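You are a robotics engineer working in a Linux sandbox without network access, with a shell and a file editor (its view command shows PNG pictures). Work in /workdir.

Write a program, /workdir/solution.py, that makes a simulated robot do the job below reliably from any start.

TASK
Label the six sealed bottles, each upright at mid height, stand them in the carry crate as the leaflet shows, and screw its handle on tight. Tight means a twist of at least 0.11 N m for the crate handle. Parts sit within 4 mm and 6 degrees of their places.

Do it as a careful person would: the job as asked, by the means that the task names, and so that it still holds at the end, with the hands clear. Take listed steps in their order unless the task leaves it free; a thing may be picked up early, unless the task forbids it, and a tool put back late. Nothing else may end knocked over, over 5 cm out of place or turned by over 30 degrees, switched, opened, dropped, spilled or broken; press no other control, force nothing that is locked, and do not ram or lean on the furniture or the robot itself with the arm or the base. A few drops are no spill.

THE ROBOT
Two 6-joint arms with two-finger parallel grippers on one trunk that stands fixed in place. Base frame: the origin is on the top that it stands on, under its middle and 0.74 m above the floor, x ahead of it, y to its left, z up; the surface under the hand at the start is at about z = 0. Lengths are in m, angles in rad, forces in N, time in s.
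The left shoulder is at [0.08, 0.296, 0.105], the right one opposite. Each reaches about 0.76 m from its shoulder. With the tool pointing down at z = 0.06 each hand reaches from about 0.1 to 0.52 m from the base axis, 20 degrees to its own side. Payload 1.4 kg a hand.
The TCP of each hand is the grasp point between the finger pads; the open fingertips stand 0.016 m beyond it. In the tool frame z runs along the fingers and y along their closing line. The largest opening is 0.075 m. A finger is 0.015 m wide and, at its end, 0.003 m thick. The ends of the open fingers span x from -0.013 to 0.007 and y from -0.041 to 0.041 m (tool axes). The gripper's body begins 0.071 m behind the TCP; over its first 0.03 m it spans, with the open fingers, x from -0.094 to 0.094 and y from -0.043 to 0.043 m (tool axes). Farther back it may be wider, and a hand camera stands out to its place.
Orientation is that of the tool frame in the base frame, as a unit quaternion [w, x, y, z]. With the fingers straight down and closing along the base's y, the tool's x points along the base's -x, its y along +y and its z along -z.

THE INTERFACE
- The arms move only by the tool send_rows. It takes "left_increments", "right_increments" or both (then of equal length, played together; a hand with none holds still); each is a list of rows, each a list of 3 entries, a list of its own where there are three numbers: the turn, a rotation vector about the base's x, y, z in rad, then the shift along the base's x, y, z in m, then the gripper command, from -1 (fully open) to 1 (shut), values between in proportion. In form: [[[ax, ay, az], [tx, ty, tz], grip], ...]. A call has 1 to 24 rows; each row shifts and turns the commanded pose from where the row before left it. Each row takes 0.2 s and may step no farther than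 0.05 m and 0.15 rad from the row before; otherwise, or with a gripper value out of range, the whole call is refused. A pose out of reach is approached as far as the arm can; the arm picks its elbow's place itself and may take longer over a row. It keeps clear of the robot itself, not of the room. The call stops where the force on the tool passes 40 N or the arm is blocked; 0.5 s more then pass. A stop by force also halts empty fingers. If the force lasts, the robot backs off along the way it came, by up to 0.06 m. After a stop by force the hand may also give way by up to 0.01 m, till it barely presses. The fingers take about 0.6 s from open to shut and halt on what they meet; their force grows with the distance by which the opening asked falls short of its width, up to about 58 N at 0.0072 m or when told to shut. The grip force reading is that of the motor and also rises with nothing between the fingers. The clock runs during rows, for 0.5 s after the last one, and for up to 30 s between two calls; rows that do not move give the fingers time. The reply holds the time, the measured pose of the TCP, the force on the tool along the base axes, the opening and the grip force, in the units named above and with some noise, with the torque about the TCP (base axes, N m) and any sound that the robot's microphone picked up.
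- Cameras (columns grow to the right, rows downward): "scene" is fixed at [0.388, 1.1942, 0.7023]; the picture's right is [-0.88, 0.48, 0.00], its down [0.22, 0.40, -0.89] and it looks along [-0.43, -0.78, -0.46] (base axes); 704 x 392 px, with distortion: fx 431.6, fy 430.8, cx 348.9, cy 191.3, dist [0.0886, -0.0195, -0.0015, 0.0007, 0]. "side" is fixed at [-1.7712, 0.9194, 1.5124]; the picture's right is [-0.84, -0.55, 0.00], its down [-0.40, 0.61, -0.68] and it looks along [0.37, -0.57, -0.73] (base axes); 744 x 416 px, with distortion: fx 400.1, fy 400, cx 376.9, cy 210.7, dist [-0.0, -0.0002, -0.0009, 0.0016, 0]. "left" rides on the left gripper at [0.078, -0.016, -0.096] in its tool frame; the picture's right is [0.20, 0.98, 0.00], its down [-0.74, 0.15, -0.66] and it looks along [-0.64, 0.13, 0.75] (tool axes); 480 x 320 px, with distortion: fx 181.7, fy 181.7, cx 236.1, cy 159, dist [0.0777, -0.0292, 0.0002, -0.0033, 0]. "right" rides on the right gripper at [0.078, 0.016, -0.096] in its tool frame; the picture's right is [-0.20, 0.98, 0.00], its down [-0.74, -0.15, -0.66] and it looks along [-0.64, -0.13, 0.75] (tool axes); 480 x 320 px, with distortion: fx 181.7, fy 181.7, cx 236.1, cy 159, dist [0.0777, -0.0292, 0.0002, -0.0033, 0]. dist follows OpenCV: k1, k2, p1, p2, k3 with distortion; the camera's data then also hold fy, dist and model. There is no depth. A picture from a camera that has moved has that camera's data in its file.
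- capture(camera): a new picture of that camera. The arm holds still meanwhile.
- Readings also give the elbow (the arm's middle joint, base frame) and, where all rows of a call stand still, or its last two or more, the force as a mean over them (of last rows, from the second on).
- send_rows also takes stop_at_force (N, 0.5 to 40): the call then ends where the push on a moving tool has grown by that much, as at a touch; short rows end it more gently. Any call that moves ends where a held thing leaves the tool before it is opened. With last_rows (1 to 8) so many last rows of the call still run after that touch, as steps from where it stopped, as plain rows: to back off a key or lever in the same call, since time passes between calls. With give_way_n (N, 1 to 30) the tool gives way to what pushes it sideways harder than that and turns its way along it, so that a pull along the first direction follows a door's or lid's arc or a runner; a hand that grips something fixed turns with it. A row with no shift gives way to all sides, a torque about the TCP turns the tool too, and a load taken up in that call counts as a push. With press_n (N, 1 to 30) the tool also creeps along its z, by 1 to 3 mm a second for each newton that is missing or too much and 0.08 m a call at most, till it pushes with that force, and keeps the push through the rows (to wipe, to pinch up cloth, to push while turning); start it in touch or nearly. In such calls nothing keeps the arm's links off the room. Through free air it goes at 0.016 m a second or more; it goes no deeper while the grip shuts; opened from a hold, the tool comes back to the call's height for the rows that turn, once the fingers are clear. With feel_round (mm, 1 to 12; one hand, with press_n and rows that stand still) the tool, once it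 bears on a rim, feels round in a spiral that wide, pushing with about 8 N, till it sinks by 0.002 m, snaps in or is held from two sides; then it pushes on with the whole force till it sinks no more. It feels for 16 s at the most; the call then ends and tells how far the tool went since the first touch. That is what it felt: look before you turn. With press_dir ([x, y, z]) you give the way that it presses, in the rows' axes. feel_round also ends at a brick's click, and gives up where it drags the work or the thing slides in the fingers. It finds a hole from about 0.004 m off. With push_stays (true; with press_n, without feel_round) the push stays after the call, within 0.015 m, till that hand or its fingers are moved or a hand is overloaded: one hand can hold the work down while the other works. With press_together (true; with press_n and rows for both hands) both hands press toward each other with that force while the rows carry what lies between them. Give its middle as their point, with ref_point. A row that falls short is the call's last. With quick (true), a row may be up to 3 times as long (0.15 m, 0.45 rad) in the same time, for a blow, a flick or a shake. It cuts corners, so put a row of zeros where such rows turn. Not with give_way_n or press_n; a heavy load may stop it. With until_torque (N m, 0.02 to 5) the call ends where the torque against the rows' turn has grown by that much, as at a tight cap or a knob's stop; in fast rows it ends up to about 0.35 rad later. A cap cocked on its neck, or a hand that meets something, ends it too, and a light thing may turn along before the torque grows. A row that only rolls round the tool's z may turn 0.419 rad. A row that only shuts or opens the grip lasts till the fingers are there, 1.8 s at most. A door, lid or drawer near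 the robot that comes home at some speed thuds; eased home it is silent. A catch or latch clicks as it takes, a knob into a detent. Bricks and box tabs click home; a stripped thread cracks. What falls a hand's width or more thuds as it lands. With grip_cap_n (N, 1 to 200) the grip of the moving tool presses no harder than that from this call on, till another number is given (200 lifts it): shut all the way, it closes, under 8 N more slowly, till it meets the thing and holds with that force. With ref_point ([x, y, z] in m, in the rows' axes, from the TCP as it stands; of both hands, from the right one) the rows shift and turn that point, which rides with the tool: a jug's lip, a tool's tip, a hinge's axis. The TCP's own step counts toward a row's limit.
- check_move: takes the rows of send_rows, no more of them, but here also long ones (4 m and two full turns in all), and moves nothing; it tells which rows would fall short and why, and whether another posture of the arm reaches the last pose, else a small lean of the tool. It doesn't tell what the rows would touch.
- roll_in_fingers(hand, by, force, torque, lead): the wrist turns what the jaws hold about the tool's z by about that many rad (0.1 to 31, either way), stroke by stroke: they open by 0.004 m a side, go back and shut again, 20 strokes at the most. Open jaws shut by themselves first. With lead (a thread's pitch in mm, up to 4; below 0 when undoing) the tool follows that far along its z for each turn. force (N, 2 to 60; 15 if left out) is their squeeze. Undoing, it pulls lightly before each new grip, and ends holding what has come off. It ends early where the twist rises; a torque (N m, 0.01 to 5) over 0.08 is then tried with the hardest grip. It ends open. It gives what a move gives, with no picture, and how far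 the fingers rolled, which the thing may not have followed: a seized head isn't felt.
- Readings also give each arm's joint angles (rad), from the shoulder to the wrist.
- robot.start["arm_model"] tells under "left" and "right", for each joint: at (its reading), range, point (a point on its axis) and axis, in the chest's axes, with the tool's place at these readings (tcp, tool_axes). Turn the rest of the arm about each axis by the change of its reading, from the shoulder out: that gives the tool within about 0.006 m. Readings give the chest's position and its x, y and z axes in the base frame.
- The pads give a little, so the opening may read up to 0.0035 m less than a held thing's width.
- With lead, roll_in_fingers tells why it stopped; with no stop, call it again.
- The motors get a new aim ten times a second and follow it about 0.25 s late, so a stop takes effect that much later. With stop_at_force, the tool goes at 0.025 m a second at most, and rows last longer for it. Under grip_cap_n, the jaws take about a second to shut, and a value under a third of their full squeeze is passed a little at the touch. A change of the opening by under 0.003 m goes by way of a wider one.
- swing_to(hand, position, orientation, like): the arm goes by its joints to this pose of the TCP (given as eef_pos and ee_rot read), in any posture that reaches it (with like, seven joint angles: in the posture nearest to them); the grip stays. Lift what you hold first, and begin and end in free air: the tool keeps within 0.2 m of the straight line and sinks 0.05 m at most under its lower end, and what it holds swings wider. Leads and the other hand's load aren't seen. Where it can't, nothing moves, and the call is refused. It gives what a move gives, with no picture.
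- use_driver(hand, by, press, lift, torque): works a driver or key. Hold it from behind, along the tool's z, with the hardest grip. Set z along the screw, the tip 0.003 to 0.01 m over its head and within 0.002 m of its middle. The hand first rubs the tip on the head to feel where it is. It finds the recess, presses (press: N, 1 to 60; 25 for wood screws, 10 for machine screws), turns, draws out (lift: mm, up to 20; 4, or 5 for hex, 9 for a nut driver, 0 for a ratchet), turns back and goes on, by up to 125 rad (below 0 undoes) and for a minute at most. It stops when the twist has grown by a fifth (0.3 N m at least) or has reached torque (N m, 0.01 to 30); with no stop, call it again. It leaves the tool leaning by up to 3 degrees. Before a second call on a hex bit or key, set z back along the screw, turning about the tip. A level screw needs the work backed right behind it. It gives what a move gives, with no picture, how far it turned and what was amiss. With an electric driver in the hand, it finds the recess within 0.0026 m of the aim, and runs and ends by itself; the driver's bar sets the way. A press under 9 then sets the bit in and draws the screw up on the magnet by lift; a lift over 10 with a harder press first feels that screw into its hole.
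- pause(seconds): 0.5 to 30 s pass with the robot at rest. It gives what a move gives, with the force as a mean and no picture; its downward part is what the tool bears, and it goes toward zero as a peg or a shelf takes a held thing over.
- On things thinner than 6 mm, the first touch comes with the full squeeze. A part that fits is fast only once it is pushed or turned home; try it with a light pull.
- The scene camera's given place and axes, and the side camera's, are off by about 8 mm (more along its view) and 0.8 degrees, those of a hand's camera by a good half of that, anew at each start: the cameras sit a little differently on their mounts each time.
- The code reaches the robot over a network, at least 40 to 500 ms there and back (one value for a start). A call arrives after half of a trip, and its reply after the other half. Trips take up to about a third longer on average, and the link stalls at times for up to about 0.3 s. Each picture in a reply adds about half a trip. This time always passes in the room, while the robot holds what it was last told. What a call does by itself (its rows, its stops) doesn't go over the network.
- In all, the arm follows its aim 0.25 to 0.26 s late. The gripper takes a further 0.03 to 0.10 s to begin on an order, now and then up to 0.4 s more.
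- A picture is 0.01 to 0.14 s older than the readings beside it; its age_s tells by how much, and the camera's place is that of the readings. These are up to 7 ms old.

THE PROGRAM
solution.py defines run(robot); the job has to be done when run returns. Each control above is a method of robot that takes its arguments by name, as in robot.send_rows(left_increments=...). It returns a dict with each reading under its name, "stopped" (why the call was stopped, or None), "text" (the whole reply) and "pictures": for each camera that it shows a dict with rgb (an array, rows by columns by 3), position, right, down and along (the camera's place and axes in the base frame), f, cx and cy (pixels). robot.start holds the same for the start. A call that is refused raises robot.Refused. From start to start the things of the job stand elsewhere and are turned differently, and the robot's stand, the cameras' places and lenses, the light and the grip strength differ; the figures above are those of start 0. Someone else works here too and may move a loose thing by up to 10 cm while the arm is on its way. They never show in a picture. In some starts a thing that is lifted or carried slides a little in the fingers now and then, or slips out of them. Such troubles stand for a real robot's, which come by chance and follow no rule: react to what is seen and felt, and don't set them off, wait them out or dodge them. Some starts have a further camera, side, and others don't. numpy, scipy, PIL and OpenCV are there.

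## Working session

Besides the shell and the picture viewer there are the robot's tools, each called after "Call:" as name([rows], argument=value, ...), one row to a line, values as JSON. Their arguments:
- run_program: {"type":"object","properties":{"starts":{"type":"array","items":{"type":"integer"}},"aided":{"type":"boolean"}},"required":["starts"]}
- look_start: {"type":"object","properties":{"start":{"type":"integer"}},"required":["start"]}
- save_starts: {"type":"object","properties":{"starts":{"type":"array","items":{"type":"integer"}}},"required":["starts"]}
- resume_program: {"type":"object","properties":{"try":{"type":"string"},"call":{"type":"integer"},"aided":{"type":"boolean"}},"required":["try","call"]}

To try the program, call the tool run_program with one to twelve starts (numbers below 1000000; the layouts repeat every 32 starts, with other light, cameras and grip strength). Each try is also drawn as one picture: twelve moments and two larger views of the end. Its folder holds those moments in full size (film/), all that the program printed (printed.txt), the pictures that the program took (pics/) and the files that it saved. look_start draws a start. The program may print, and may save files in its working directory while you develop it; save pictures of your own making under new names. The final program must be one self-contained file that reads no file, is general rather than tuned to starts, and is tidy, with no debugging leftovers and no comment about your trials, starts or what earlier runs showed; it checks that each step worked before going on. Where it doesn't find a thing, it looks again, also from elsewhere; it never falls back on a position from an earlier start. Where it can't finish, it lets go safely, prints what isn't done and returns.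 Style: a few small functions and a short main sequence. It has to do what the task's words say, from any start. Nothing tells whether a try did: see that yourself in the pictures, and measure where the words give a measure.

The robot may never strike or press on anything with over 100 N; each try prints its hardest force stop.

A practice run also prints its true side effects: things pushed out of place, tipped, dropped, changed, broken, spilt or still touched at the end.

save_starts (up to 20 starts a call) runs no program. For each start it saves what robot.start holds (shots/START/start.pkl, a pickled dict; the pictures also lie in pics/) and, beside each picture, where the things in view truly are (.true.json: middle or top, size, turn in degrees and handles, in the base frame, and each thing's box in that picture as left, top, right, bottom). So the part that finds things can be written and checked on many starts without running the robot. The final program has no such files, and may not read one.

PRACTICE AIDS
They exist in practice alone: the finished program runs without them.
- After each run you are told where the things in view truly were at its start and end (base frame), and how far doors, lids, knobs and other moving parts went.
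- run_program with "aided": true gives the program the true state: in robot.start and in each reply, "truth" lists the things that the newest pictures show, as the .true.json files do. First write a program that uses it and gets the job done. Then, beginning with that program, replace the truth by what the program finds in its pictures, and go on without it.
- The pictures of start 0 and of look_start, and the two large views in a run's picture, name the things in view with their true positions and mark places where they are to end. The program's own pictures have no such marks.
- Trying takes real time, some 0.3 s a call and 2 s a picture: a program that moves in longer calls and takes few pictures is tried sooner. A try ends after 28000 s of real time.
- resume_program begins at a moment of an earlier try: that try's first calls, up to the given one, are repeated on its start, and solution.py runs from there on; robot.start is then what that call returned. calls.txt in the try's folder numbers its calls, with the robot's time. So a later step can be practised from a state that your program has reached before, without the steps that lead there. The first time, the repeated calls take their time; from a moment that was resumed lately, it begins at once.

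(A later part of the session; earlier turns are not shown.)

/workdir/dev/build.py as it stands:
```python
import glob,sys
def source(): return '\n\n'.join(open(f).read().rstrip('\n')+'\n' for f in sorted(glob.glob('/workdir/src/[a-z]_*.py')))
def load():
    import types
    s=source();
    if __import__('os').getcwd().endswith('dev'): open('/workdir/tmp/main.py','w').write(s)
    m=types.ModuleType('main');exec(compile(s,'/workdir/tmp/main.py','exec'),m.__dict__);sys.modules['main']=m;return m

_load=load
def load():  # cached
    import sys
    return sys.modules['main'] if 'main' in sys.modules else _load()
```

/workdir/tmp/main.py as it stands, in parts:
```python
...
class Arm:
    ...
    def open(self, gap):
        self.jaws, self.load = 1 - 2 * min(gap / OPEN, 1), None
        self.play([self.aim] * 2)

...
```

```bash
cd /workdir/dev; cat rec.py; sed -n 60,200p harness.py | cut -c1-220
```

```text
"""dev wrapper: records every call so that a run can be replayed offline"""
import pickle,time
class Rec:
    def __init__(s,robot): s.robot=robot;s.start=robot.start;s.Refused=robot.Refused;s.log=[('start',{},dict(robot.start))];s.truth=robot.start.get('truth');s.last=robot.start
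    def __getattr__(s,name):
        def call(**kw):
            r=getattr(s.robot,name)(**kw);s.log.append((name,kw,r))
            if r.get('truth') is not None and name=='capture': s.truth=r['truth']
            if name!='capture': s.last=r
            return r
        return call
    def save(s): pickle.dump(s.log,open('rec.pkl','wb'))
hook('take',lambda r,arm,*a,**k:log(f'   {n()} gap %.1f > %.1f'%(1000*arm.load.width,1000*arm.gap)),obj=Arm)
hook('lower_in',lambda r,arm,path:log(f'   {n()} lower_in',r))
hook('sink',lambda r,arm,h,d:log(f'   {n()} sink {d} {r:.4f}'),obj=Arm)
hook('turn_bar',lambda r,arm,*a:log(f'   {n()} turn_bar',r,arm.grip_force,G.robot.last['left_moment']))
hook('settle',lambda r,arm,T,*a,**k:log(f'   {n()} settle',1000*step_between(T,arm.pose)[0],step_between(T,arm.pose)[1]/DEG,'pitch %.0f'%(np.arccos(-T[2,2])/DEG)),obj=Arm)
hook('play',lambda r,arm,*a,**k:r and log(f'   {n()} STOP',r,''),obj=Arm)
def b_load(arm,view,swing=15):
    G.l0=arm.load.pose;G.notes.append((n(),'load',dumps((arm.load.shape,arm.load.pose,arm.load.thing.colour,view.tool,view.pose,swing,arm.gain))))
hook('check_load',lambda r,arm,*a,**k:log(f'   {n()} load',1000*step_between(G.l0,arm.load.pose)[0],step_between(G.l0,arm.load.pose)[1]/DEG,err(Thing(arm.load.shape,arm.pose@arm.load.pose))),b_load)
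hook('calibrate',lambda r,*a:log('   offsets',r[0]/DEG,'mount',1000*(r[1]-MOUNT)[:3,3]))
class Enough(Exception): pass
def b_play(*a,**k):
    if n()>G.max_calls: raise Enough('calls')
hook('play',None,b_play,obj=Arm)
def b_letgo(*a):
    G.setbacks+=1
    if G.setbacks>=G.max_setbacks: raise Enough('setbacks')
hook('let_go',None,b_letgo)
def mode_b():
    sv=M.survey
    def survey(arm,table,*a):
        sv(arm,table,*a)
        for b in table.bottles: b.labelled=b.spin_known=True
        table.slots=list(SLOTS)
    M.survey=survey
    def fl(views,bottle,*a,**k): bottle.spin_known=True;return .075
    M.find_label=fl
def strip_test():
    tb=M.turn_bar
    def turn_bar(arm,entry,angle):
        r=tb(arm,entry,angle)
        if r and G.table.stalls==1:
            T=arm.target
            for k in range(1,16):
                arm.play([arm.joints(T@turn(2,.03*k))]*2);L=G.robot.last;h=[t for t in L['truth'] if t['name'] in('crate handle','carry crate')]
                log('   strip %d lag %.3f'%(k,arm.aim[5]-arm.q[5]),L['left_moment'],arm.grip_force,arm.gap,[t['yaw'] for t in h],[l for l in L['text'].split('\n') if 'crack' in l])
        return r
    M.turn_bar=turn_bar
def main(robot,body=None,resume=None):
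    import re
    st=re.search(r'_start(\d+)',os.getcwd());G.start=st=int(st.group(1)) if st else 0
    if 100000<=st<300000: mode_b()
    if 200000<=st<400000: strip_test()
    if 500000<=st<600000: mode_h()
    if 32000<=st<64000: body=drop_data
    if 64000<=st<100000: natural_drops(LABEL if st<96000 else BOTTLE);G.max_calls=600;G.max_setbacks=5
    G.robot=robot=rec.Rec(robot);G.f=open('log.txt','w');log(os.getcwd())
    M.print=lambda *a:(log(f'   {n()} PRINT',*a),str(a[0]).startswith(('setback','not done','done')) and print(n(),*a))
    try:
        if resume:
            import glob
            d=glob.glob(f'/workdir/runs/{resume[0]}*')[0];G.base=resume[1]
            G.arm,G.table=loads(pickle.load(open(d+'/states.pkl','rb'))[0][resume[1]],robot)
            body(robot,G.arm,G.table)
        else: (body or M.run)(robot)
        print('ran to the end at call',n(),'t',robot.last['clock'])
    except Exception as e:
        tb=traceback.extract_tb(e.__traceback__);print(repr(e),'call',n(),'>'.join(f'{f.name}:{f.lineno}' for f in tb[1:] if f.name!='g'))
        try: robot.capture(camera='left');robot.capture(camera='scene')
        except Exception: pass
    finally:
        robot.save();pickle.dump((G.states,G.notes,G.base),open('states.pkl','wb'));G.f.close()
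def steps(robot,arm,table):
    while M.tidying_step(arm,table) or M.labelling_step(arm,table) or M.crating_step(arm,table) or M.handle_step(arm,table): pass
def mode_h():
    M.labelling_step=M.crating_step=lambda *a:False
    M.tighten=lambda *a:1/0
    G.max_calls,G.max_setbacks=170,1
DROPS={12:['chan','wall','cap'],18:['cap','wall','prop'],21:['stand','chan','gap'],3:['prop','wall','cap'],10:['wall','chan','stand'],11:['gap','prop','cap']}
def forced(kinds,stop=False):
    sl,tl=M.set_label,M.take_label;kinds=list(kinds);fresh=[]
    def take_label(arm,table,plan):
        if not kinds and stop and not table.strays: raise Enough('all drops done')
        tl(arm,table,plan);fresh.append(plan)
    def set_label(arm,table,bottle,plan):
        if not(fresh and kinds) or table.strays: fresh.clear();return sl(arm,table,bottle,plan)
        slot=fresh.pop().slot;kind=kinds.pop(0);r,c=table.rack,table.cradle;s=np.sign((c.place-r.place)@r.pose[:3,1]);log('FORCED',kind)
        if kind=='stand':
            P=(Plan(pose=T,legs=[([T],.05,None)]) for sp in free_spots(arm,table,[]) for a in (112,-112,128,-128) for T in [tool_pose(sp+[0,0,.088],bearing(sp)+a*DEG,-84*DEG)])
            arm.travel(choose(arm,P,table.things(),-1).pose,table.things())
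        else:
            x,y=slot[:2,3];p={'chan':r.point(.5*x,y),'wall':r.point(x,y+.008*s),'prop':r.point(-.2*x,s*.096),'cap':c.point(.088,.01),'gap':c.point(.125,.03)}[kind]
            T=arm.target;arm.glide(shift(z=.015*(kind=='cap'))@T);T=arm.target;arm.glide(arm.eased(shift(*(p-(T@arm.load.pose)[:3,3])[:2])@T))
        arm.open(.05);G.setbacks-=1;raise Setback('forced drop '+kind)
    M.set_label,M.take_label=set_label,take_label
def near_labels(p): return [(t['centre'],t['tilt'],t['yaw']) for t in G.robot.truth or [] if t['name']=='sticky label' and np.linalg.norm((t['centre']-p)[:2])<.09]
hook('read_label',lambda r,view,near,*a:log(f'   {n()} read',1000*near,r is not None and (1000*apply(r,LABEL.middle),round(np.arccos(r[2,2])/DEG),round(heading(r[:3,1])/DEG-90)),near_labels(near)))
hook('find_free_labels',lambda r,top,t:log('   slots',len(t.slots),'hints',[(1000*l[:2]).astype(int).tolist() for l in t.hints],t.unpressed))
hook('press_label',lambda r,arm,table,b,*a:log('   pressed',near_labels(b.middle)[:2]))
def all_labels(): return [(np.round(1000*np.array(t['centre'])).astype(int).tolist(),t['tilt'],t['yaw']) for t in G.robot.truth or [] if t['name']=='sticky label' and (t['centre'][2]<.038 or t['centre'][2]>.047 or t['til
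def drop_on_way(arm,table,plan,frac):
    P=arm.spaced(route(arm,arm.joints(plan.look),table.things()))
    k=int(frac*len(P));P=P[:k+3];poses=fk(np.vstack([arm.aim,P]))
    rows=[[w.tolist(),m.tolist(),1. if i<k else -.4] for i,(m,w) in enumerate(map(step_between,poses,poses[1:]))]
    for j in range(0,len(rows),24): r=arm.robot.send_rows(left_increments=rows[j:j+24])
    arm.read(r);arm.aim=arm.q if r['stopped'] else P[-1];log('   DROP at row',k,'of',len(P),1000*poses[k][:3,3],r['stopped'])
    arm.jaws=-.4;arm.gap=.0525
def drop_data(robot):
    M.park_right_arm(robot);arm,table=Arm(robot,'left'),Table();arm.rise(.24);M.survey(arm,table,0)
    rng=np.random.default_rng(G.start);count=[0];known=[]
    def set_label(arm,table,bottle,plan):
        drop_on_way(arm,table,plan,rng.uniform(.05,.95));arm.load=None;count[0]+=1
        M.back_off(arm);G.states[n()]=dumps((arm,table));M.survey(arm,table,(6,-6,3,-3,9,0)[count[0]-1]);log('   LABELS',all_labels())
        G.states[n()]=dumps((arm,table))
        for c,tilt,yaw in all_labels():
            if any(np.linalg.norm(np.subtract(c,o))<6 for o in known): continue
            known.append(c);c=np.array(c)*MM
            for side in (1,-1):
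                P=(Plan(pose=T,legs=[([T],OPEN,None)]) for h in (.07,.09,.11) for a in (45,25,65,5) for T in [arm.eased(tool_pose([*c[:2],h],bearing(c)+side*a*DEG,10*DEG))])
                p=choose(arm,P,table.things())
                if p: go_to(arm,table,p.pose,OPEN);log(f'   {n()} CLOSE',1000*c,all_labels())
        table.strays=[];table.unpressed=False
    M.set_label=set_label
    while count[0]<4 and n()<400: M.labelling_step(arm,table)
hook('find_free_labels',lambda r,top,t:log('   LABELS',all_labels()))
hook('pinch_label',lambda r,arm,table,p:log('   pinched cover %.1f over %.1f room %.1f'%(1000*p.cover,1000*p.over,1000*getattr(p,"room",0))))
def natural_drops(kind,most=9):
    """let go of a carried thing some rows into its way"""
    rng=np.random.default_rng(G.start);count=[0];tv=Arm.travel;home=[];skip=[0]
    def drop(arm,T,things,top):
        P=arm.spaced(route(arm,arm.joints(T),things));k=int(rng.integers(1,max(2,min(top,len(P)-1))));P=P[:k+2];poses=fk(np.vstack([arm.aim,P]));j=1-2*(arm.gap+.008)/OPEN
        rows=[[w.tolist(),m.tolist(),1. if i<k else j] for i,(m,w) in enumerate(map(step_between,poses,poses[1:]))]
        r=arm.robot.send_rows(left_increments=rows[:24]);arm.read(r);arm.aim=arm.q;arm.jaws=j;arm.load=None
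        count[0]+=1;G.setbacks-=1;log('FORCED row',k,'at',1000*poses[k][:3,3]);raise Setback('forced drop')
    def travel(arm,T,things):
        who=[f.name for f in traceback.extract_stack()]
        if arm.load is not None and arm.load.shape is kind and count[0]<most and 'let_go' not in who:
            if kind is LABEL and 'set_label' in who:
                tv(arm,home[rng.integers(len(home))],things)
                drop(arm,T,things,12)
            if kind is BOTTLE and 'tidying_step' not in who:
                skip[0]-=1
                if skip[0]<0: skip[0]=int(rng.integers(1,4));drop(arm,T,things,20 if rng.random()<.4 else 9)
        return tv(arm,T,things)
    Arm.travel=travel
    if kind is LABEL:
        tl=M.take_label
        def take_label(arm,table,plan):
            bottle=next(b for b in table.bottles if table.cradled(b))
            while len(table.slots)>1:
                p=choose(arm,rack_plans(arm,table,bottle),table.things(table.rack,bottle),-.01);tl(arm,table,p);home.append(arm.target)
```

Call:
run_program(starts=[70001,70002,70004,70005,70006,70008])

```text
start 70001: the program ran to its end; ended at 1676 s after 709 calls; force stops 0; side effects: none; picture: runs/051_start70001/film.png
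truly, at the start (base frame, m): carry crate middle [0.406, 0.183, 0.031], turned 71.0 degrees; sealed bottle middle [0.242, 0.361, 0.079], turned -170.0 degrees; sticky label middle [0.265, -0.013, 0.042], turned 173.0 degrees; sealed bottle middle [0.369, 0.361, 0.079], turned 21.0 degrees; sticky label middle [0.258, -0.067, 0.042], turned 173.0 degrees; sealed bottle middle [0.447, 0.437, 0.079], turned 83.0 degrees; sticky label middle [0.251, -0.122, 0.042], turned 173.0 degrees; sealed bottle middle [0.137, 0.504, 0.079], turned -93.0 degrees; sticky label middle [0.33, -0.021, 0.042], turned 173.0 degrees; sealed bottle middle [0.266, 0.501, 0.079], turned 175.0 degrees; sticky label middle [0.323, -0.076, 0.042], turned 173.0 degrees; sealed bottle middle [0.401, 0.525, 0.079], turned 115.0 degrees; sticky label middle [0.316, -0.13, 0.042], turned 173.0 degrees; crate handle middle [0.454, -0.038, 0.088], turned -107.0 degrees; filling funnel middle [0.436, -0.303, 0.041], turned -90.0 degrees; filling funnel middle [0.348, -0.303, 0.041], turned -90.0 degrees
truly, at the end (base frame, m): carry crate middle [0.406, 0.183, 0.031], turned 71.0 degrees; sealed bottle middle [0.393, 0.246, 0.083], turned 148.0 degrees; sticky label middle [0.373, 0.254, 0.077], turned -113.0 degrees; sealed bottle middle [0.375, 0.196, 0.083], turned -15.0 degrees; sealed bottle middle [0.356, 0.142, 0.083], turned 42.0 degrees; sticky label middle [0.337, 0.15, 0.078], turned -113.0 degrees; sealed bottle middle [0.458, 0.223, 0.083], turned 6.0 degrees; sticky label middle [0.478, 0.216, 0.078], turned 71.0 degrees; sealed bottle middle [0.44, 0.173, 0.083], turned -61.0 degrees; sticky label middle [0.356, 0.205, 0.077], turned -116.0 degrees; sealed bottle middle [0.421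, 0.12, 0.083], turned -110.0 degrees; crate handle middle [0.406, 0.183, 0.126], turned -166.0 degrees; filling funnel middle [0.26, -0.303, 0.041], turned -90.0 degrees; spacer middle [0.223, -0.375, 0.025], turned -90.0 degrees; filling funnel middle [0.348, -0.303, 0.041], turned -90.0 degrees; thumb nut middle [0.223, -0.432, 0.008], turned 90.0 degrees
done

start 70002: the program ran to its end; ended at 1649 s after 752 calls; force stops 0; side effects: none; picture: runs/051_start70002/film.png
truly, at the start (base frame, m): carry crate middle [0.405, 0.319, 0.031], turned -177.0 degrees; sealed bottle middle [0.247, 0.473, 0.079], turned -112.0 degrees; sticky label middle [0.214, 0.153, 0.042], turned 156.0 degrees; sealed bottle middle [0.347, 0.465, 0.079], turned 53.0 degrees; sticky label middle [0.191, 0.102, 0.042], turned 156.0 degrees; sealed bottle middle [0.45, 0.497, 0.079], turned 21.0 degrees; sticky label middle [0.169, 0.052, 0.042], turned 156.0 degrees; sealed bottle middle [0.212, 0.561, 0.079], turned -118.0 degrees; sticky label middle [0.274, 0.126, 0.042], turned 156.0 degrees; sealed bottle middle [0.312, 0.602, 0.079], turned 98.0 degrees; sticky label middle [0.252, 0.076, 0.042], turned 156.0 degrees; sealed bottle middle [0.529, 0.549, 0.079], turned -85.0 degrees; sticky label middle [0.23, 0.025, 0.042], turned 156.0 degrees; crate handle middle [0.4, 0.133, 0.088], turned -76.0 degrees; filling funnel middle [0.436, -0.203, 0.041], turned -90.0 degrees; filling funnel middle [0.348, -0.203, 0.041], turned -90.0 degrees
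truly, at the end (base frame, m): carry crate middle [0.406, 0.317, 0.031], turned -177.0 degrees; sealed bottle middle [0.406, 0.351, 0.083], turned 141.0 degrees; sticky label middle [0.406, 0.373, 0.079], turned -177.0 degrees; sealed bottle middle [0.462, 0.356, 0.083], turned -56.0 degrees; sticky label middle [0.461, 0.377, 0.079], turned -178.0 degrees; sealed bottle middle [0.351, 0.35, 0.083], turned -102.0 degrees; sticky label middle [0.35, 0.371, 0.079], turned -179.0 degrees; sealed bottle middle [0.465, 0.285, 0.083], turned -77.0 degrees; sticky label middle [0.466, 0.263, 0.078], turned 2.0 degrees; sealed bottle middle [0.354, 0.279, 0.083], turned 153.0 degrees; sticky label middle [0.355, 0.258, 0.079], turned 3.0 degrees; sealed bottle middle [0.41, 0.281, 0.083], turned -24.0 degrees; sticky label middle [0.41, 0.26, 0.078], turned 2.0 degrees; crate handle middle [0.406, 0.317, 0.126], turned -107.0 degrees; stand base middle [0.318, -0.415, 0.111], turned -90.0 degrees; thumb nut middle [0.223, -0.332, 0.008], turned 90.0 degrees
setback: stopped in row 11 (left hand): the held thing left the tool; the commanded pose is now the measured one
done

start 70004: the program ran to its end; ended at 1682 s after 713 calls; force stops 0; side effects: none; picture: runs/051_start70004/film.png
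truly, at the start (base frame, m): carry crate middle [0.417, 0.342, 0.031], turned 161.0 degrees; sealed bottle middle [0.156, 0.413, 0.079], turned 91.0 degrees; sticky label middle [0.296, 0.199, 0.042], turned 179.0 degrees; sealed bottle middle [0.37, 0.534, 0.079], turned -103.0 degrees; sticky label middle [0.295, 0.144, 0.042], turned 179.0 degrees; sealed bottle middle [0.483, 0.611, 0.079], turned 135.0 degrees; sticky label middle [0.294, 0.089, 0.042], turned 179.0 degrees; sealed bottle middle [0.139, 0.597, 0.079], turned -60.0 degrees; sticky label middle [0.362, 0.197, 0.042], turned 179.0 degrees; sealed bottle middle [0.266, 0.609, 0.079], turned 87.0 degrees; sticky label middle [0.361, 0.142, 0.042], turned 179.0 degrees; sealed bottle middle [0.326, 0.704, 0.079], turned -61.0 degrees; sticky label middle [0.36, 0.087, 0.042], turned 179.0 degrees; crate handle middle [0.46, 0.169, 0.088], turned -101.0 degrees; drip tray middle [0.428, -0.315, 0.011], turned -90.0 degrees; stand base middle [0.318, -0.315, 0.111], turned -90.0 degrees
truly, at the end (base frame, m): carry crate middle [0.418, 0.343, 0.031], turned 160.0 degrees; sealed bottle middle [0.355, 0.328, 0.083], turned 88.0 degrees; sticky label middle [0.346, 0.309, 0.078], turned -27.0 degrees; sealed bottle middle [0.459, 0.29, 0.083], turned -72.0 degrees; sticky label middle [0.438, 0.395, 0.078], turned 158.0 degrees; sealed bottle middle [0.408, 0.31, 0.083], turned 174.0 degrees; sticky label middle [0.385, 0.415, 0.078], turned 161.0 degrees; sealed bottle middle [0.483, 0.357, 0.083], turned 114.0 degrees; sticky label middle [0.489, 0.378, 0.077], turned 165.0 degrees; sealed bottle middle [0.43, 0.375, 0.083], turned -84.0 degrees; sticky label middle [0.449, 0.271, 0.079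], turned -29.0 degrees; sealed bottle middle [0.379, 0.395, 0.083], turned 135.0 degrees; sticky label middle [0.403, 0.289, 0.078], turned -13.0 degrees; crate handle middle [0.418, 0.343, 0.126], turned -88.0 degrees; stand base middle [0.318, -0.315, 0.111], turned -90.0 degrees; bottle cradle middle [0.253, 0.381, 0.018], turned -92.0 degrees
done

start 70005: the program ran to its end; ended at 1794 s after 725 calls; force stops 0; side effects: none; picture: runs/051_start70005/film.png
truly, at the start (base frame, m): carry crate middle [0.405, 0.233, 0.031], turned -74.0 degrees; sealed bottle middle [0.196, 0.43, 0.079], turned 2.0 degrees; sticky label middle [0.232, 0.068, 0.042], turned 180.0 degrees; sealed bottle middle [0.305, 0.402, 0.079], turned -84.0 degrees; sticky label middle [0.231, 0.013, 0.042], turned 180.0 degrees; sealed bottle middle [0.424, 0.415, 0.079], turned 81.0 degrees; sticky label middle [0.231, -0.042, 0.042], turned 180.0 degrees; sealed bottle middle [0.208, 0.529, 0.079], turned 130.0 degrees; sticky label middle [0.298, 0.068, 0.042], turned 180.0 degrees; sealed bottle middle [0.341, 0.52, 0.079], turned -98.0 degrees; sticky label middle [0.297, 0.013, 0.042], turned 180.0 degrees; sealed bottle middle [0.514, 0.536, 0.079], turned 118.0 degrees; sticky label middle [0.297, -0.042, 0.042], turned 180.0 degrees; crate handle middle [0.429, 0.016, 0.088], turned -71.0 degrees; filling funnel middle [0.348, -0.253, 0.041], turned -90.0 degrees; filling funnel middle [0.436, -0.253, 0.041], turned -90.0 degrees
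truly, at the end (base frame, m): carry crate middle [0.406, 0.233, 0.031], turned -75.0 degrees; sealed bottle middle [0.374, 0.225, 0.083], turned -17.0 degrees; sticky label middle [0.353, 0.22, 0.083], turned -77.0 degrees; sealed bottle middle [0.389, 0.171, 0.083], turned -80.0 degrees; sticky label middle [0.462, 0.246, 0.082], turned 99.0 degrees; sealed bottle middle [0.359, 0.279, 0.083], turned 80.0 degrees; sticky label middle [0.338, 0.274, 0.079], turned -75.0 degrees; sealed bottle middle [0.441, 0.243, 0.083], turned -89.0 degrees; sticky label middle [0.368, 0.166, 0.082], turned -77.0 degrees; sealed bottle middle [0.426, 0.296, 0.083], turned 61.0 degrees; sticky label middle [0.447, 0.3, 0.08], turned 104.0 degrees; sealed bottle middle [0.456, 0.188, 0.083], turned -68.0 degrees; sticky label middle [0.477, 0.192, 0.08], turned 102.0 degrees; crate handle middle [0.406, 0.233, 0.126], turned -11.0 degrees; spacer middle [0.223, -0.325, 0.025], turned -90.0 degrees; stand base middle [0.318, -0.465, 0.111], turned -90.0 degrees
done

start 70006: the program ran to its end; ended at 3043 s after 1502 calls; force stops 0; side effects: none; picture: runs/051_start70006/film.png
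truly, at the start (base frame, m): carry crate middle [0.419, 0.356, 0.031], turned 9.0 degrees; sealed bottle middle [0.229, 0.521, 0.079], turned 123.0 degrees; sticky label middle [0.175, 0.196, 0.042], turned -157.0 degrees; sealed bottle middle [0.436, 0.488, 0.079], turned -36.0 degrees; sticky label middle [0.196, 0.145, 0.042], turned -157.0 degrees; sealed bottle middle [0.348, 0.541, 0.079], turned -58.0 degrees; sticky label middle [0.218, 0.095, 0.042], turned -157.0 degrees; sealed bottle middle [0.129, 0.706, 0.079], turned 139.0 degrees; sticky label middle [0.235, 0.222, 0.042], turned -157.0 degrees; sealed bottle middle [0.294, 0.676, 0.079], turned -84.0 degrees; sticky label middle [0.257, 0.171, 0.042], turned -157.0 degrees; sealed bottle middle [0.489, 0.661, 0.079], turned 110.0 degrees; sticky label middle [0.279, 0.121, 0.042], turned -157.0 degrees; crate handle middle [0.382, 0.219, 0.088], turned -64.0 degrees; drip tray middle [0.428, -0.315, 0.011], turned -90.0 degrees; stand base middle [0.318, -0.315, 0.111], turned -90.0 degrees
truly, at the end (base frame, m): carry crate middle [0.419, 0.356, 0.031], turned 9.0 degrees; sealed bottle middle [0.156, 0.016, 0.079], turned -87.0 degrees; sticky label middle [0.174, 0.196, 0.041], turned -157.0 degrees; sealed bottle middle [0.379, 0.124, 0.079], turned -148.0 degrees; sticky label middle [0.077, 0.462, 0.077], turned 64.0 degrees; sealed bottle middle [0.311, 0.522, 0.079], turned -142.0 degrees; sticky label middle [0.083, 0.093, 0.077], turned -123.0 degrees; sealed bottle middle [0.057, 0.471, 0.079], turned -147.0 degrees; sticky label middle [0.174, 0.028, 0.076], turned 123.0 degrees; sealed bottle middle [0.102, 0.082, 0.079], turned -170.0 degrees; sticky label middle [0.295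, 0.536, 0.077], turned -131.0 degrees; sealed bottle middle [0.489, 0.661, 0.079], turned 110.0 degrees; sticky label middle [0.377, 0.145, 0.077], turned -174.0 degrees; crate handle middle [0.382, 0.219, 0.088], turned -64.0 degrees; stand base middle [0.318, -0.315, 0.111], turned -90.0 degrees; thumb nut middle [0.223, -0.232, 0.008], turned 90.0 degrees
setback: a thing is not where it was
setback: the grip missed
setback: the grip missed
setback: no label can be got at
setback: no label can be got at
setback: no label can be got at
setback: the grip missed
setback: the grip missed
setback: a fallen label is not where it was
setback: a fallen label is not where it was
setback: a fallen label is not where it was
setback: a fallen label is not where it was
setback: a fallen label is not where it was
setback: a fallen label is not where it was
setback: a fallen label is not where it was
setback: no label can be got at
setback: something is in the way
setback: a fallen label is not where it was
setback: a fallen label is not where it was
setback: a fallen label is not where it was
setback: a fallen label is not where it was
not done: 1 bottles to label, 6 bottles to crate, 1 handle to screw tight

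start 70008: the program ran to its end; ended at 2139 s after 1204 calls; force stops 0; side effects: none; picture: runs/051_start70008/film.png
truly, at the start (base frame, m): carry crate middle [0.404, 0.379, 0.031], turned 2.0 degrees; sealed bottle middle [0.135, 0.516, 0.079], turned -24.0 degrees; sticky label middle [0.247, 0.194, 0.042], turned 171.0 degrees; sealed bottle middle [0.24, 0.531, 0.079], turned -62.0 degrees; sticky label middle [0.238, 0.14, 0.042], turned 171.0 degrees; sealed bottle middle [0.39, 0.598, 0.079], turned 155.0 degrees; sticky label middle [0.229, 0.086, 0.042], turned 171.0 degrees; sealed bottle middle [0.043, 0.613, 0.079], turned 161.0 degrees; sticky label middle [0.312, 0.184, 0.042], turned 171.0 degrees; sealed bottle middle [0.183, 0.647, 0.079], turned -144.0 degrees; sticky label middle [0.303, 0.129, 0.042], turned 171.0 degrees; sealed bottle middle [0.551, 0.68, 0.079], turned 102.0 degrees; sticky label middle [0.294, 0.075, 0.042], turned 171.0 degrees; crate handle middle [0.437, 0.16, 0.088], turned -119.0 degrees; drip tray middle [0.428, -0.315, 0.011], turned -90.0 degrees; stand base middle [0.318, -0.315, 0.111], turned -90.0 degrees
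truly, at the end (base frame, m): carry crate middle [0.404, 0.379, 0.031], turned 2.0 degrees; sealed bottle middle [0.151, 0.538, 0.079], turned -82.0 degrees; sealed bottle middle [0.055, 0.515, 0.079], turned -88.0 degrees; sealed bottle middle [0.113, 0.611, 0.079], turned 140.0 degrees; sealed bottle middle [0.097, 0.093, 0.079], turned 6.0 degrees; sealed bottle middle [0.021, 0.591, 0.079], turned -71.0 degrees; sealed bottle middle [0.551, 0.68, 0.079], turned 102.0 degrees; sticky label middle [0.294, 0.075, 0.042], turned 171.0 degrees; crate handle middle [0.437, 0.16, 0.088], turned -119.0 degrees; stand base middle [0.318, -0.315, 0.111], turned -90.0 degrees; bottle cradle middle [0.252, 0.399, 0.018], turned -97.0 degrees; thumb nut middle [0.223, -0.232, 0.008], turned 90.0 degrees; drip tray middle [0.428, -0.315, 0.011], turned -90.0 degrees; spacer middle [0.223, -0.175, 0.025], turned -90.0 degrees; funnel rail middle [0.509, -0.315, 0.018], turned -90.0 degrees; filling funnel middle [0.26, -0.103, 0.041], turned -90.0 degrees
setback: a thing is not where it was
setback: no bare bottle can be got at
setback: no bare bottle can be got at
setback: no bare bottle can be got at
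setback: no bare bottle can be got at
setback: no bare bottle can be got at
setback: no bare bottle can be got at
setback: no bare bottle can be got at
setback: no bare bottle can be got at
setback: no bare bottle can be got at
setback: no bare bottle can be got at
setback: no bare bottle can be got at
setback: no bare bottle can be got at
setback: no bare bottle can be got at
setback: no bare bottle can be got at
setback: no bare bottle can be got at
setback: no bare bottle can be got at
setback: no bare bottle can be got at
setback: no bare bottle can be got at
setback: no bare bottle can be got at
setback: no bare bottle can be got at
not done: 1 bottles to label, 6 bottles to crate, 1 handle to screw tight
```

```bash
cd /workdir/runs; ls 051_start70006 051_start70008; ls 051_start70006/pics | wc -l; ls 051_start70008/pics | tail -5; grep -n "capture" 051_start70008/calls.txt | awk '{print $1,$2}' | tr '\n' ' ' | cut -c1-2500; head -5 051_start70008/calls.txt; cat ../dev/ld2.py
```

```text
051_start70006:
calls.txt
film
film.png
pics
printed.txt
solution.py

051_start70008:
calls.txt
film
film.png
pics
printed.txt
solution.py
1086
995_left.png
997_left.json
997_left.png
999_left.json
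999_left.png
6:6 10.7 8:8 12.3 10:10 14.0 12:12 15.6 14:14 17.2 16:16 18.9 18:18 21.7 20:20 23.4 22:22 25.0 24:24 26.7 26:26 28.3 28:28 30.0 30:30 32.6 32:32 34.3 34:34 35.9 36:36 37.6 38:38 39.2 40:40 42.1 42:42 43.7 44:44 65.0 53:53 85.5 63:63 108.3 69:69 119.5 71:71 121.1 73:73 122.9 75:75 124.5 77:77 126.3 79:79 127.9 81:81 130.6 83:83 132.2 85:85 133.8 87:87 135.5 89:89 137.2 91:91 138.8 93:93 141.6 95:95 143.2 97:97 144.8 99:99 146.7 101:101 148.4 103:103 151.2 105:105 152.9 107:107 173.2 116:116 188.7 126:126 206.7 132:132 220.5 134:134 222.1 140:140 236.6 143:143 245.2 149:149 256.0 151:151 260.9 159:159 277.5 169:169 300.8 178:178 316.6 188:188 333.4 194:194 347.3 196:196 348.9 202:202 362.6 205:205 371.8 211:211 382.6 213:213 386.5 221:221 404.2 231:231 427.8 240:240 443.7 250:250 461.1 256:256 474.9 258:258 476.9 264:264 491.4 267:267 499.6 273:273 510.4 276:276 518.2 284:284 535.9 294:294 559.9 304:304 579.1 314:314 596.4 320:320 610.2 322:322 611.7 328:328 625.4 331:331 634.3 338:338 648.9 340:340 654.5 348:348 671.8 358:358 695.0 367:367 711.8 376:376 726.1 382:382 739.8 384:384 741.4 390:390 755.4 393:393 763.9 399:399 775.3 405:405 786.7 407:407 788.4 409:409 790.0 411:411 791.7 413:413 793.6 415:415 795.2 417:417 798.1 419:419 799.7 421:421 801.4 423:423 803.0 425:425 804.7 427:427 806.4 429:429 809.0 431:431 810.7 433:433 812.3 435:435 814.0 437:437 815.7 439:439 818.6 441:441 820.2 447:447 854.2 449:449 855.8 451:451 857.5 453:453 859.2 455:455 860.9 457:457 862.5 459:459 865.1 461:461 866.9 463:463 868.5 465:465 870.2 467:467 871.9 469:469 873.6 471:471 876.2 473:473 877.9 475:475 879.7 477:477 881.3 479:479 883.0 481:481 885.8 483:483 887.6 489:489 920.7 491:491 922.4 493:493 924.0 495:495 925.7 497:497 927.4 499:499 929.0 501:501 931.7 503:503 933.3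 505:505 935.0 507:507 936.8 509:509 938.4 511:511 940.3 513:513 942.9 515:515 944.8 517:517 946.4 519:519 948.1 521:521 949.7 523:523 952.6 525:525 954.2 531:531 989.4 533:533 991.0 535:535 992.7 537:537 994.4 539:539 996.1 541:541 997.8 543:543 1000.4 545:545 1002.1 547:547 1003.8 549:549 1005.4 551:551 1007.1 553:553 1008.7 555:555 1011.4 557:557 1013.2 559:559 1014.8 561:561 1016.5 563:563 1018.1 565:565 1021.0 567:567 1022.6 574:574 1059.3 576:576 1061.0 578:578 1062.8 580:580 1064.4 582:582 1066.1 584:584 1067.8 586:586 1070.4 588:588 1072.0 590:590 1073.7 592:592 1075.3 594:594 1077.0 596:596 1078.7 598:598 1081.3 600:600 1083.0 602:602 1084.6 604:604 1086.3 606:606 1087.9 608:608 1090.9 610:610 
1 1.8 s send_rows
2 3.6 s send_rows
3 5.5 s send_rows
4 9.5 s send_rows
5 10.6 s send_rows
"""ld2.py run start:call ... raw pictures, nearest capture at or before call"""
from show import *
run=int(sys.argv[1]);ims=[];cache={}
for a in sys.argv[2:]:
    s,call=a.split(':');call=int(call)
    if s not in cache: cache[s]=fits(run,s)[0]
    C=cache[s];call=max(k for k in C if k<=call)
    ims.append(txt(cv2.resize(C[call]['pic']['rgb'],(660,440))[::-1,::-1].copy(),f'{s}:{call}'))
sheet(ims,3 if len(ims)>4 else 2,'/workdir/tmp/a.png')
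```

View /workdir/runs/051_start70008/film.png

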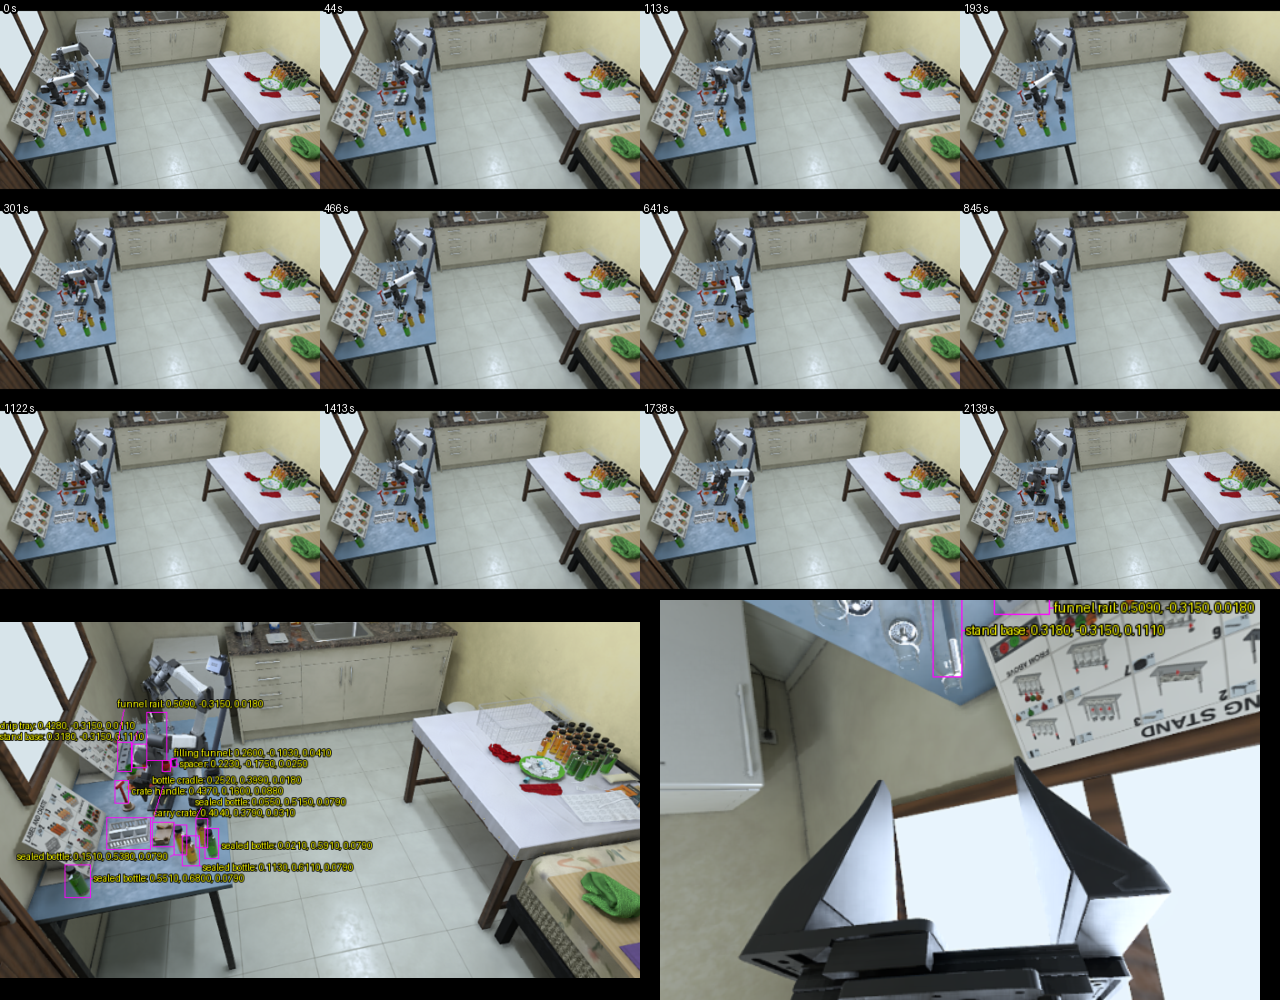

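View /workdir/runs/051_start70006/film.png

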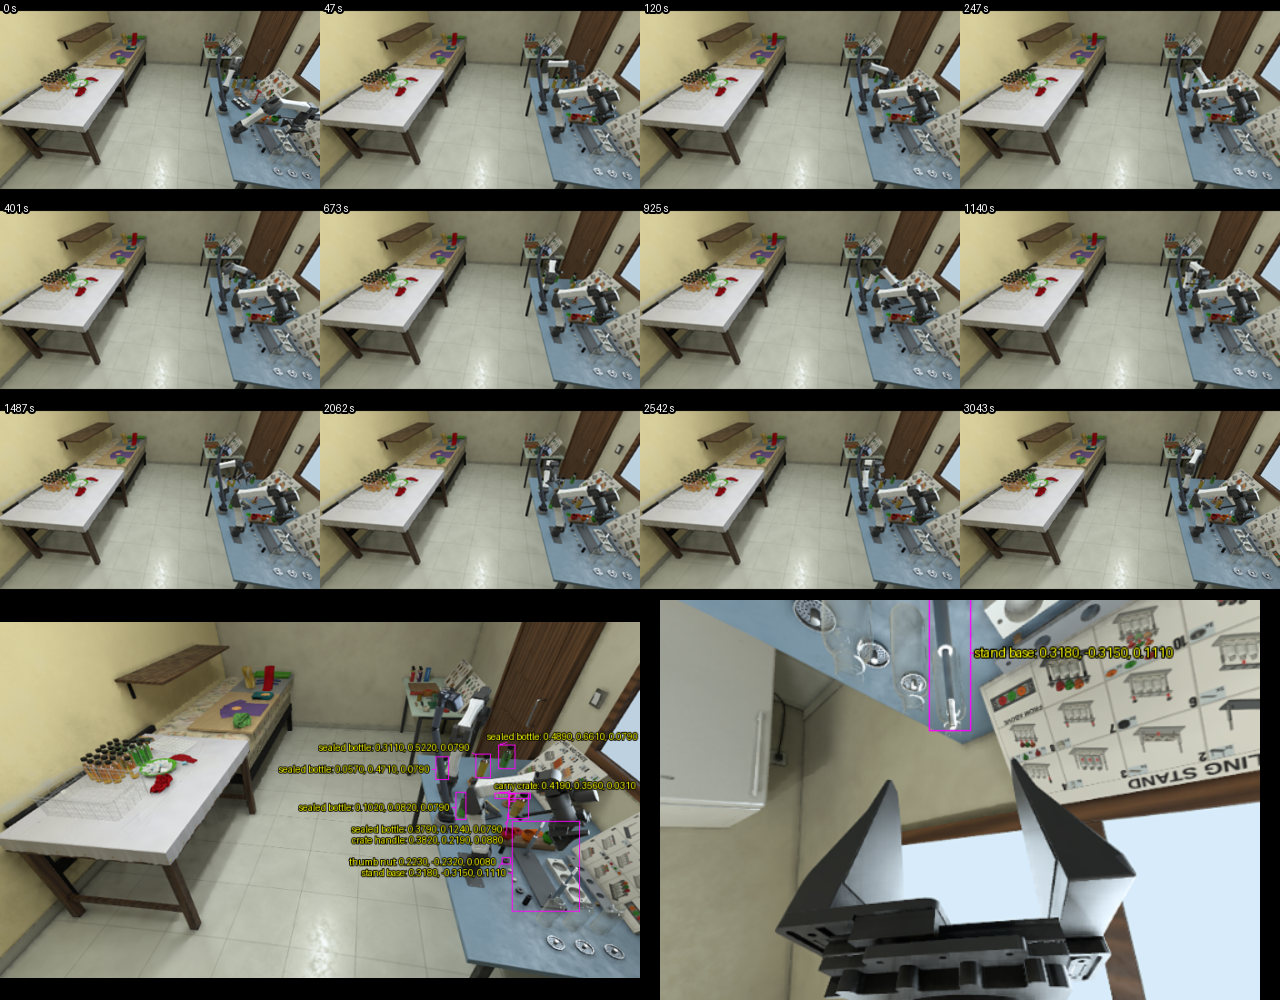

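```bash
cd /workdir/runs/051_start70006; python - <<'EOF'
L=[l.split() for l in open('calls.txt')]
C=[int(l[0]) for l in L if l[3]=='capture']
# group surveys
out=[];i=0
while i<len(C):
    j=i
    while j+1<len(C) and C[j+1]-C[j]==2: j+=1
    if j-i>=17: out.append(f'S[{C[i]}-{C[j]}]')
    else: out+= [str(c) for c in C[i:j+1]]
    i=j+1
print(' '.join(out))
EOF
ls pics | head -12; cat pics/069_left.json 2>/dev/null| head -c 900; cd /workdir/src; cat h_labels.py
```

```text
S[6-44] 51 60 69 79 85 87 93 96 101 103 111 122 131 135 S[143-183] 186 188 190 199 208 214 216 222 225 231 234 S[251-291] 294 297 299 S[315-359] 362 371 381 390 400 406 408 414 417 424 426 433 443 453 463 469 471 477 480 486 488 497 507 517 527 533 535 541 544 550 S[556-600] S[607-651] S[658-698] S[714-754] 757 759 S[775-815] 818 820 822 S[828-868] 871 874 883 889 892 900 906 908 916 922 925 932 938 941 S[948-992] S[999-1039] 1042 1044 S[1051-1091] S[1098-1138] S[1145-1183] 1186 1189 1191 S[1198-1242] S[1249-1287] 1290 1293 1295 S[1303-1341] 1344 1346 S[1353-1397] S[1404-1442] 1445 1447 S[1454-1498]
000_left.json
000_left.png
000_right.json
000_right.png
000_scene.json
000_scene.png
000_side.json
000_side.png
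008_left.json
008_left.png
010_left.json
010_left.png
# ------------------------------------------------------------------ labels

LABEL_GAP, TIPS_CLEAR = 0.0368, 0.0635
SHOVES, PLAY = (0.005, 0.015, 0.025, 0.035), 0.007


def shoved(cradle, shove):
    """The cradle after a bottle has been pushed back against its end stop."""
    return Thing(CRADLE, cradle.pose @ shift(min(0, PLAY - shove)))


def shove_needed(arm, table):
    """How far to push back with the next bottle, so that the hand has room to come for its cap again."""
    fixed = table.things(table.cradle, *table.loose())

    def room(shove):
        cradle = shoved(table.cradle, shove)
        plan = choose(arm, raise_plans(arm, lying_in(Thing(CRADLE, cradle.pose @ shift(0.003)))), fixed, -1)
        rear = apply(cradle.pose, LOAD_BALLS[CRADLE][:, :3])
        return min(plan.room if plan else -1, *(t.distance(rear).min() for t in fixed))

    return max((shove for shove in SHOVES if table.shoved + shove < 0.038), key=room, default=SHOVES[0])


def lay_plan(arm, cradle, load, shove, lean, sway, last):
    """Rest the held bottle's bottom on the cradle's end stop, then let its cap turn in the fingers as it sinks."""
    pivot, yaw = cradle.point(-0.063, 0, 0.035), heading(cradle.pose[:3, 0])
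    first, cap = grip_pitch(load.pose) - lean, apply(load.pose, [0, 0, CAP_HEIGHT])

    def pose(t):
        stop = cradle.pose @ shift(-0.063 - shove * min(1.5 * t, 1), 0, 0.026 + 0.005 * min(2 * t, 1))
        bottom = stop @ turn(1, lean + t * (np.pi / 2 - lean)) @ shift(0.001 * t - 0.009)
        T = tool_pose(apply(bottom, [0, 0, CAP_HEIGHT]), yaw, first + t * (last - first)) @ shift(*-cap)
        return arm.eased(T, pivot, sway)

    touch, *path = map(pose, np.arange(7) / 6)
    hover, clear = arm.eased(shift(z=0.027) @ touch, most=14 * DEG), shift(z=0.06) @ path[-1]
    pushed = as_load(shoved(cradle, shove), path[-1]) if shove > PLAY else None
    return Plan(shove=shove, angles=(lean, sway, last), hover=hover, touch=touch, path=path, clear=clear,
                legs=[([hover, touch], CAP_GAP, load), (path, CAP_GAP, None), (path[-1:], LOOSE, pushed), ([clear], LOOSE, None)])


def lay_plans(arm, cradle, load, shove):
    return (lay_plan(arm, cradle, load, shove, lean * DEG, sway * DEG, last * DEG)
            for sway, lean, last in product((0, 8, 16, 24), (28, 35, 21, 42), (10, 20, 0)))


def lay_in_cradle(arm, table, bottle, plan):
    view = go_to(arm, table, plan.hover, None, bottle)
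    if set_down_if_slid(arm, table, view):
        return
    plan = lay_plan(arm, table.cradle, arm.load, plan.shove, *plan.angles)
    move = locate(arm, view, table.cradle, table.things(bottle, table.cradle))
    arm.settle(arm.eased(move @ shift(z=0.019) @ plan.touch), 0.002)
    arm.glide(move @ plan.touch, step=0.004)
    arm.squeeze(12)
    arm.glide(*(move @ T for T in plan.path), step=0.008)
    table.cradle.pose = shoved(table.cradle, plan.shove).pose
    table.shoved += max(0, plan.shove - PLAY)
    bottle.pose = lying_in(table.cradle).pose
    arm.open(LOOSE)
    arm.glide(move @ plan.clear)


def label_grip(crown, pitch):
    """The tool's pose for the label whose crown is at a pose; the fingertips hold its two edges."""
    return crown @ tool_pose([0, 0, -0.008], np.pi / 2, pitch) @ shift(z=-0.009)


def crown_of(bottle):
    """Where a label belongs on the bottle in the cradle: at its middle, with the label's top toward the cap."""
    return on_table(*bottle.point(z=LABEL_HEIGHT)[:2], heading(bottle.pose[:3, 2]) - np.pi / 2) @ shift(z=0.0682)


def drop_plan(bottle, load):
    """Let a held label down just over the bottle, after a look from over the bottle's middle."""
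    drop = shift(z=0.0105) @ crown_of(bottle) @ inv(load.pose)
    hover = shift(z=0.035) @ drop
    ahead = 0.068 - (inv(bottle.pose) @ hover @ MOUNT)[2, 3]
    look = shift(*ahead * bottle.pose[:3, 2] + [0, 0, 0.003]) @ hover
    return Plan(look=look, hover=hover, drop=drop, legs=[([look, hover, drop], 0.049, None)])


def rack_plan(arm, table, bottle, slot, pitch):
    label = Thing(LABEL, table.rack.pose @ slot)
    grip = label_grip(label.pose, pitch)
    near, ready, load = arm.eased(shift(z=0.02) @ grip), arm.eased(shift(z=0.045) @ grip), as_load(label, grip)
    drop = drop_plan(bottle, load)
    return Plan(slot=slot, ready=ready, near=near, grip=grip, load=load, drop=drop,
                legs=[([ready, near, grip], 0.049, None)] + drop.legs)


def rack_plans(arm, table, bottle):
    """The labels nearest to the bottle go first, so that none is carried over another."""
    slots = sorted(table.slots, key=lambda slot: np.linalg.norm(apply(table.rack.pose, slot[:3, 3]) - bottle.middle))
    return (rack_plan(arm, table, bottle, slot, pitch * DEG) for slot in slots for pitch in (5, -3, 13, 21, -10, 29, 37))


def press_plans(bottle):
    for pitch in (5, -3, -10, 13):
        press = shift(z=0.0135) @ label_grip(crown_of(bottle), pitch * DEG)
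        over = shift(z=0.035) @ press
        yield Plan(over=over, press=press, legs=[([over], WIDE, None), ([press], 0.015, None)])


def emblems(view, poses):
    """What is printed on a label at each of some poses, less its shading, as unit vectors."""
    a, y = np.meshgrid(np.linspace(-0.62, 0.62, 24), np.linspace(-0.016, 0.016, 24))
    face = np.dstack([0.0252 * np.sin(a), y, 0.0252 * (np.cos(a) - 1)]).reshape(-1, 3)
    grey = np.log(view.smooth.mean(2) + 10)
    ink = np.clip(grey - cv2.medianBlur(grey, 5) / 2 - cv2.GaussianBlur(grey, (0, 0), 2.5) / 2, -0.1, 0.05)
    seen = sample(ink, view.project(face @ np.swapaxes(poses[:, :3, :3], 1, 2) + poses[:, None, :3, 3]))
    return unit(seen - seen.mean(1, keepdims=True))


def take_label(arm, table, plan):
    view = go_to(arm, table, plan.ready, 0.049)
    parts = [(LABEL, plan.slot), (RACK, np.eye(4))] + [(LABEL, slot) for slot in table.slots if slot is not plan.slot]
    move = locate(arm, view, table.rack, table.things(table.rack), parts)
    if table.emblem is None:
        table.emblem = emblems(view, (move @ plan.load.thing.pose)[None])[0]
    arm.settle(move @ plan.near)
    arm.creep(move @ plan.grip)
    arm.take(plan.load, LABEL_GAP, 5, [move @ plan.near, move @ plan.ready])
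    table.slots = [slot for slot in table.slots if slot is not plan.slot]


def set_label(arm, table, bottle, plan):
    view = go_to(arm, table, plan.look)
    slip = check_load(arm, view)
    move = locate(arm, view, bottle, table.things(bottle, table.cradle))
    tips = apply(plan.drop @ slip, [[-0.007, 0, 0.016], [0.007, 0, 0.016]])
    drop = move @ shift(z=max(0, TIPS_CLEAR - tips[:, 2].min())) @ plan.drop @ slip
    arm.settle(shift(z=0.012) @ drop, 0.0008)
    arm.creep(drop)
    arm.play([arm.q])
    arm.open(arm.gap + 0.008)
    table.unpressed, table.hints = True, []
    arm.glide(move @ plan.hover, step=0.01)


def press_label(arm, table, bottle, plan):
    """Press the label down with the fingertips and check where it sits."""
    others = table.things(bottle, table.cradle)
    move = locate(arm, go_to(arm, table, plan.over, WIDE), bottle, others)
    arm.open(0.015)
    arm.settle(move @ shift(z=0.012) @ plan.press, 0.002)
    arm.glide(move @ shift(z=-0.016) @ plan.press, step=0.004)
    arm.glide(move @ plan.over, step=0.01)
    arm.open(WIDE)
    view, before = arm.look(), bottle.middle
    move = locate(arm, view, bottle, others)
    bottle.labelled = find_label([view], bottle, others, move @ inv(level_part(move, before))) is not None
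    table.unpressed = False
    if not (bottle.labelled or table.hints):
        raise Setback("the label is not on the bottle")
```

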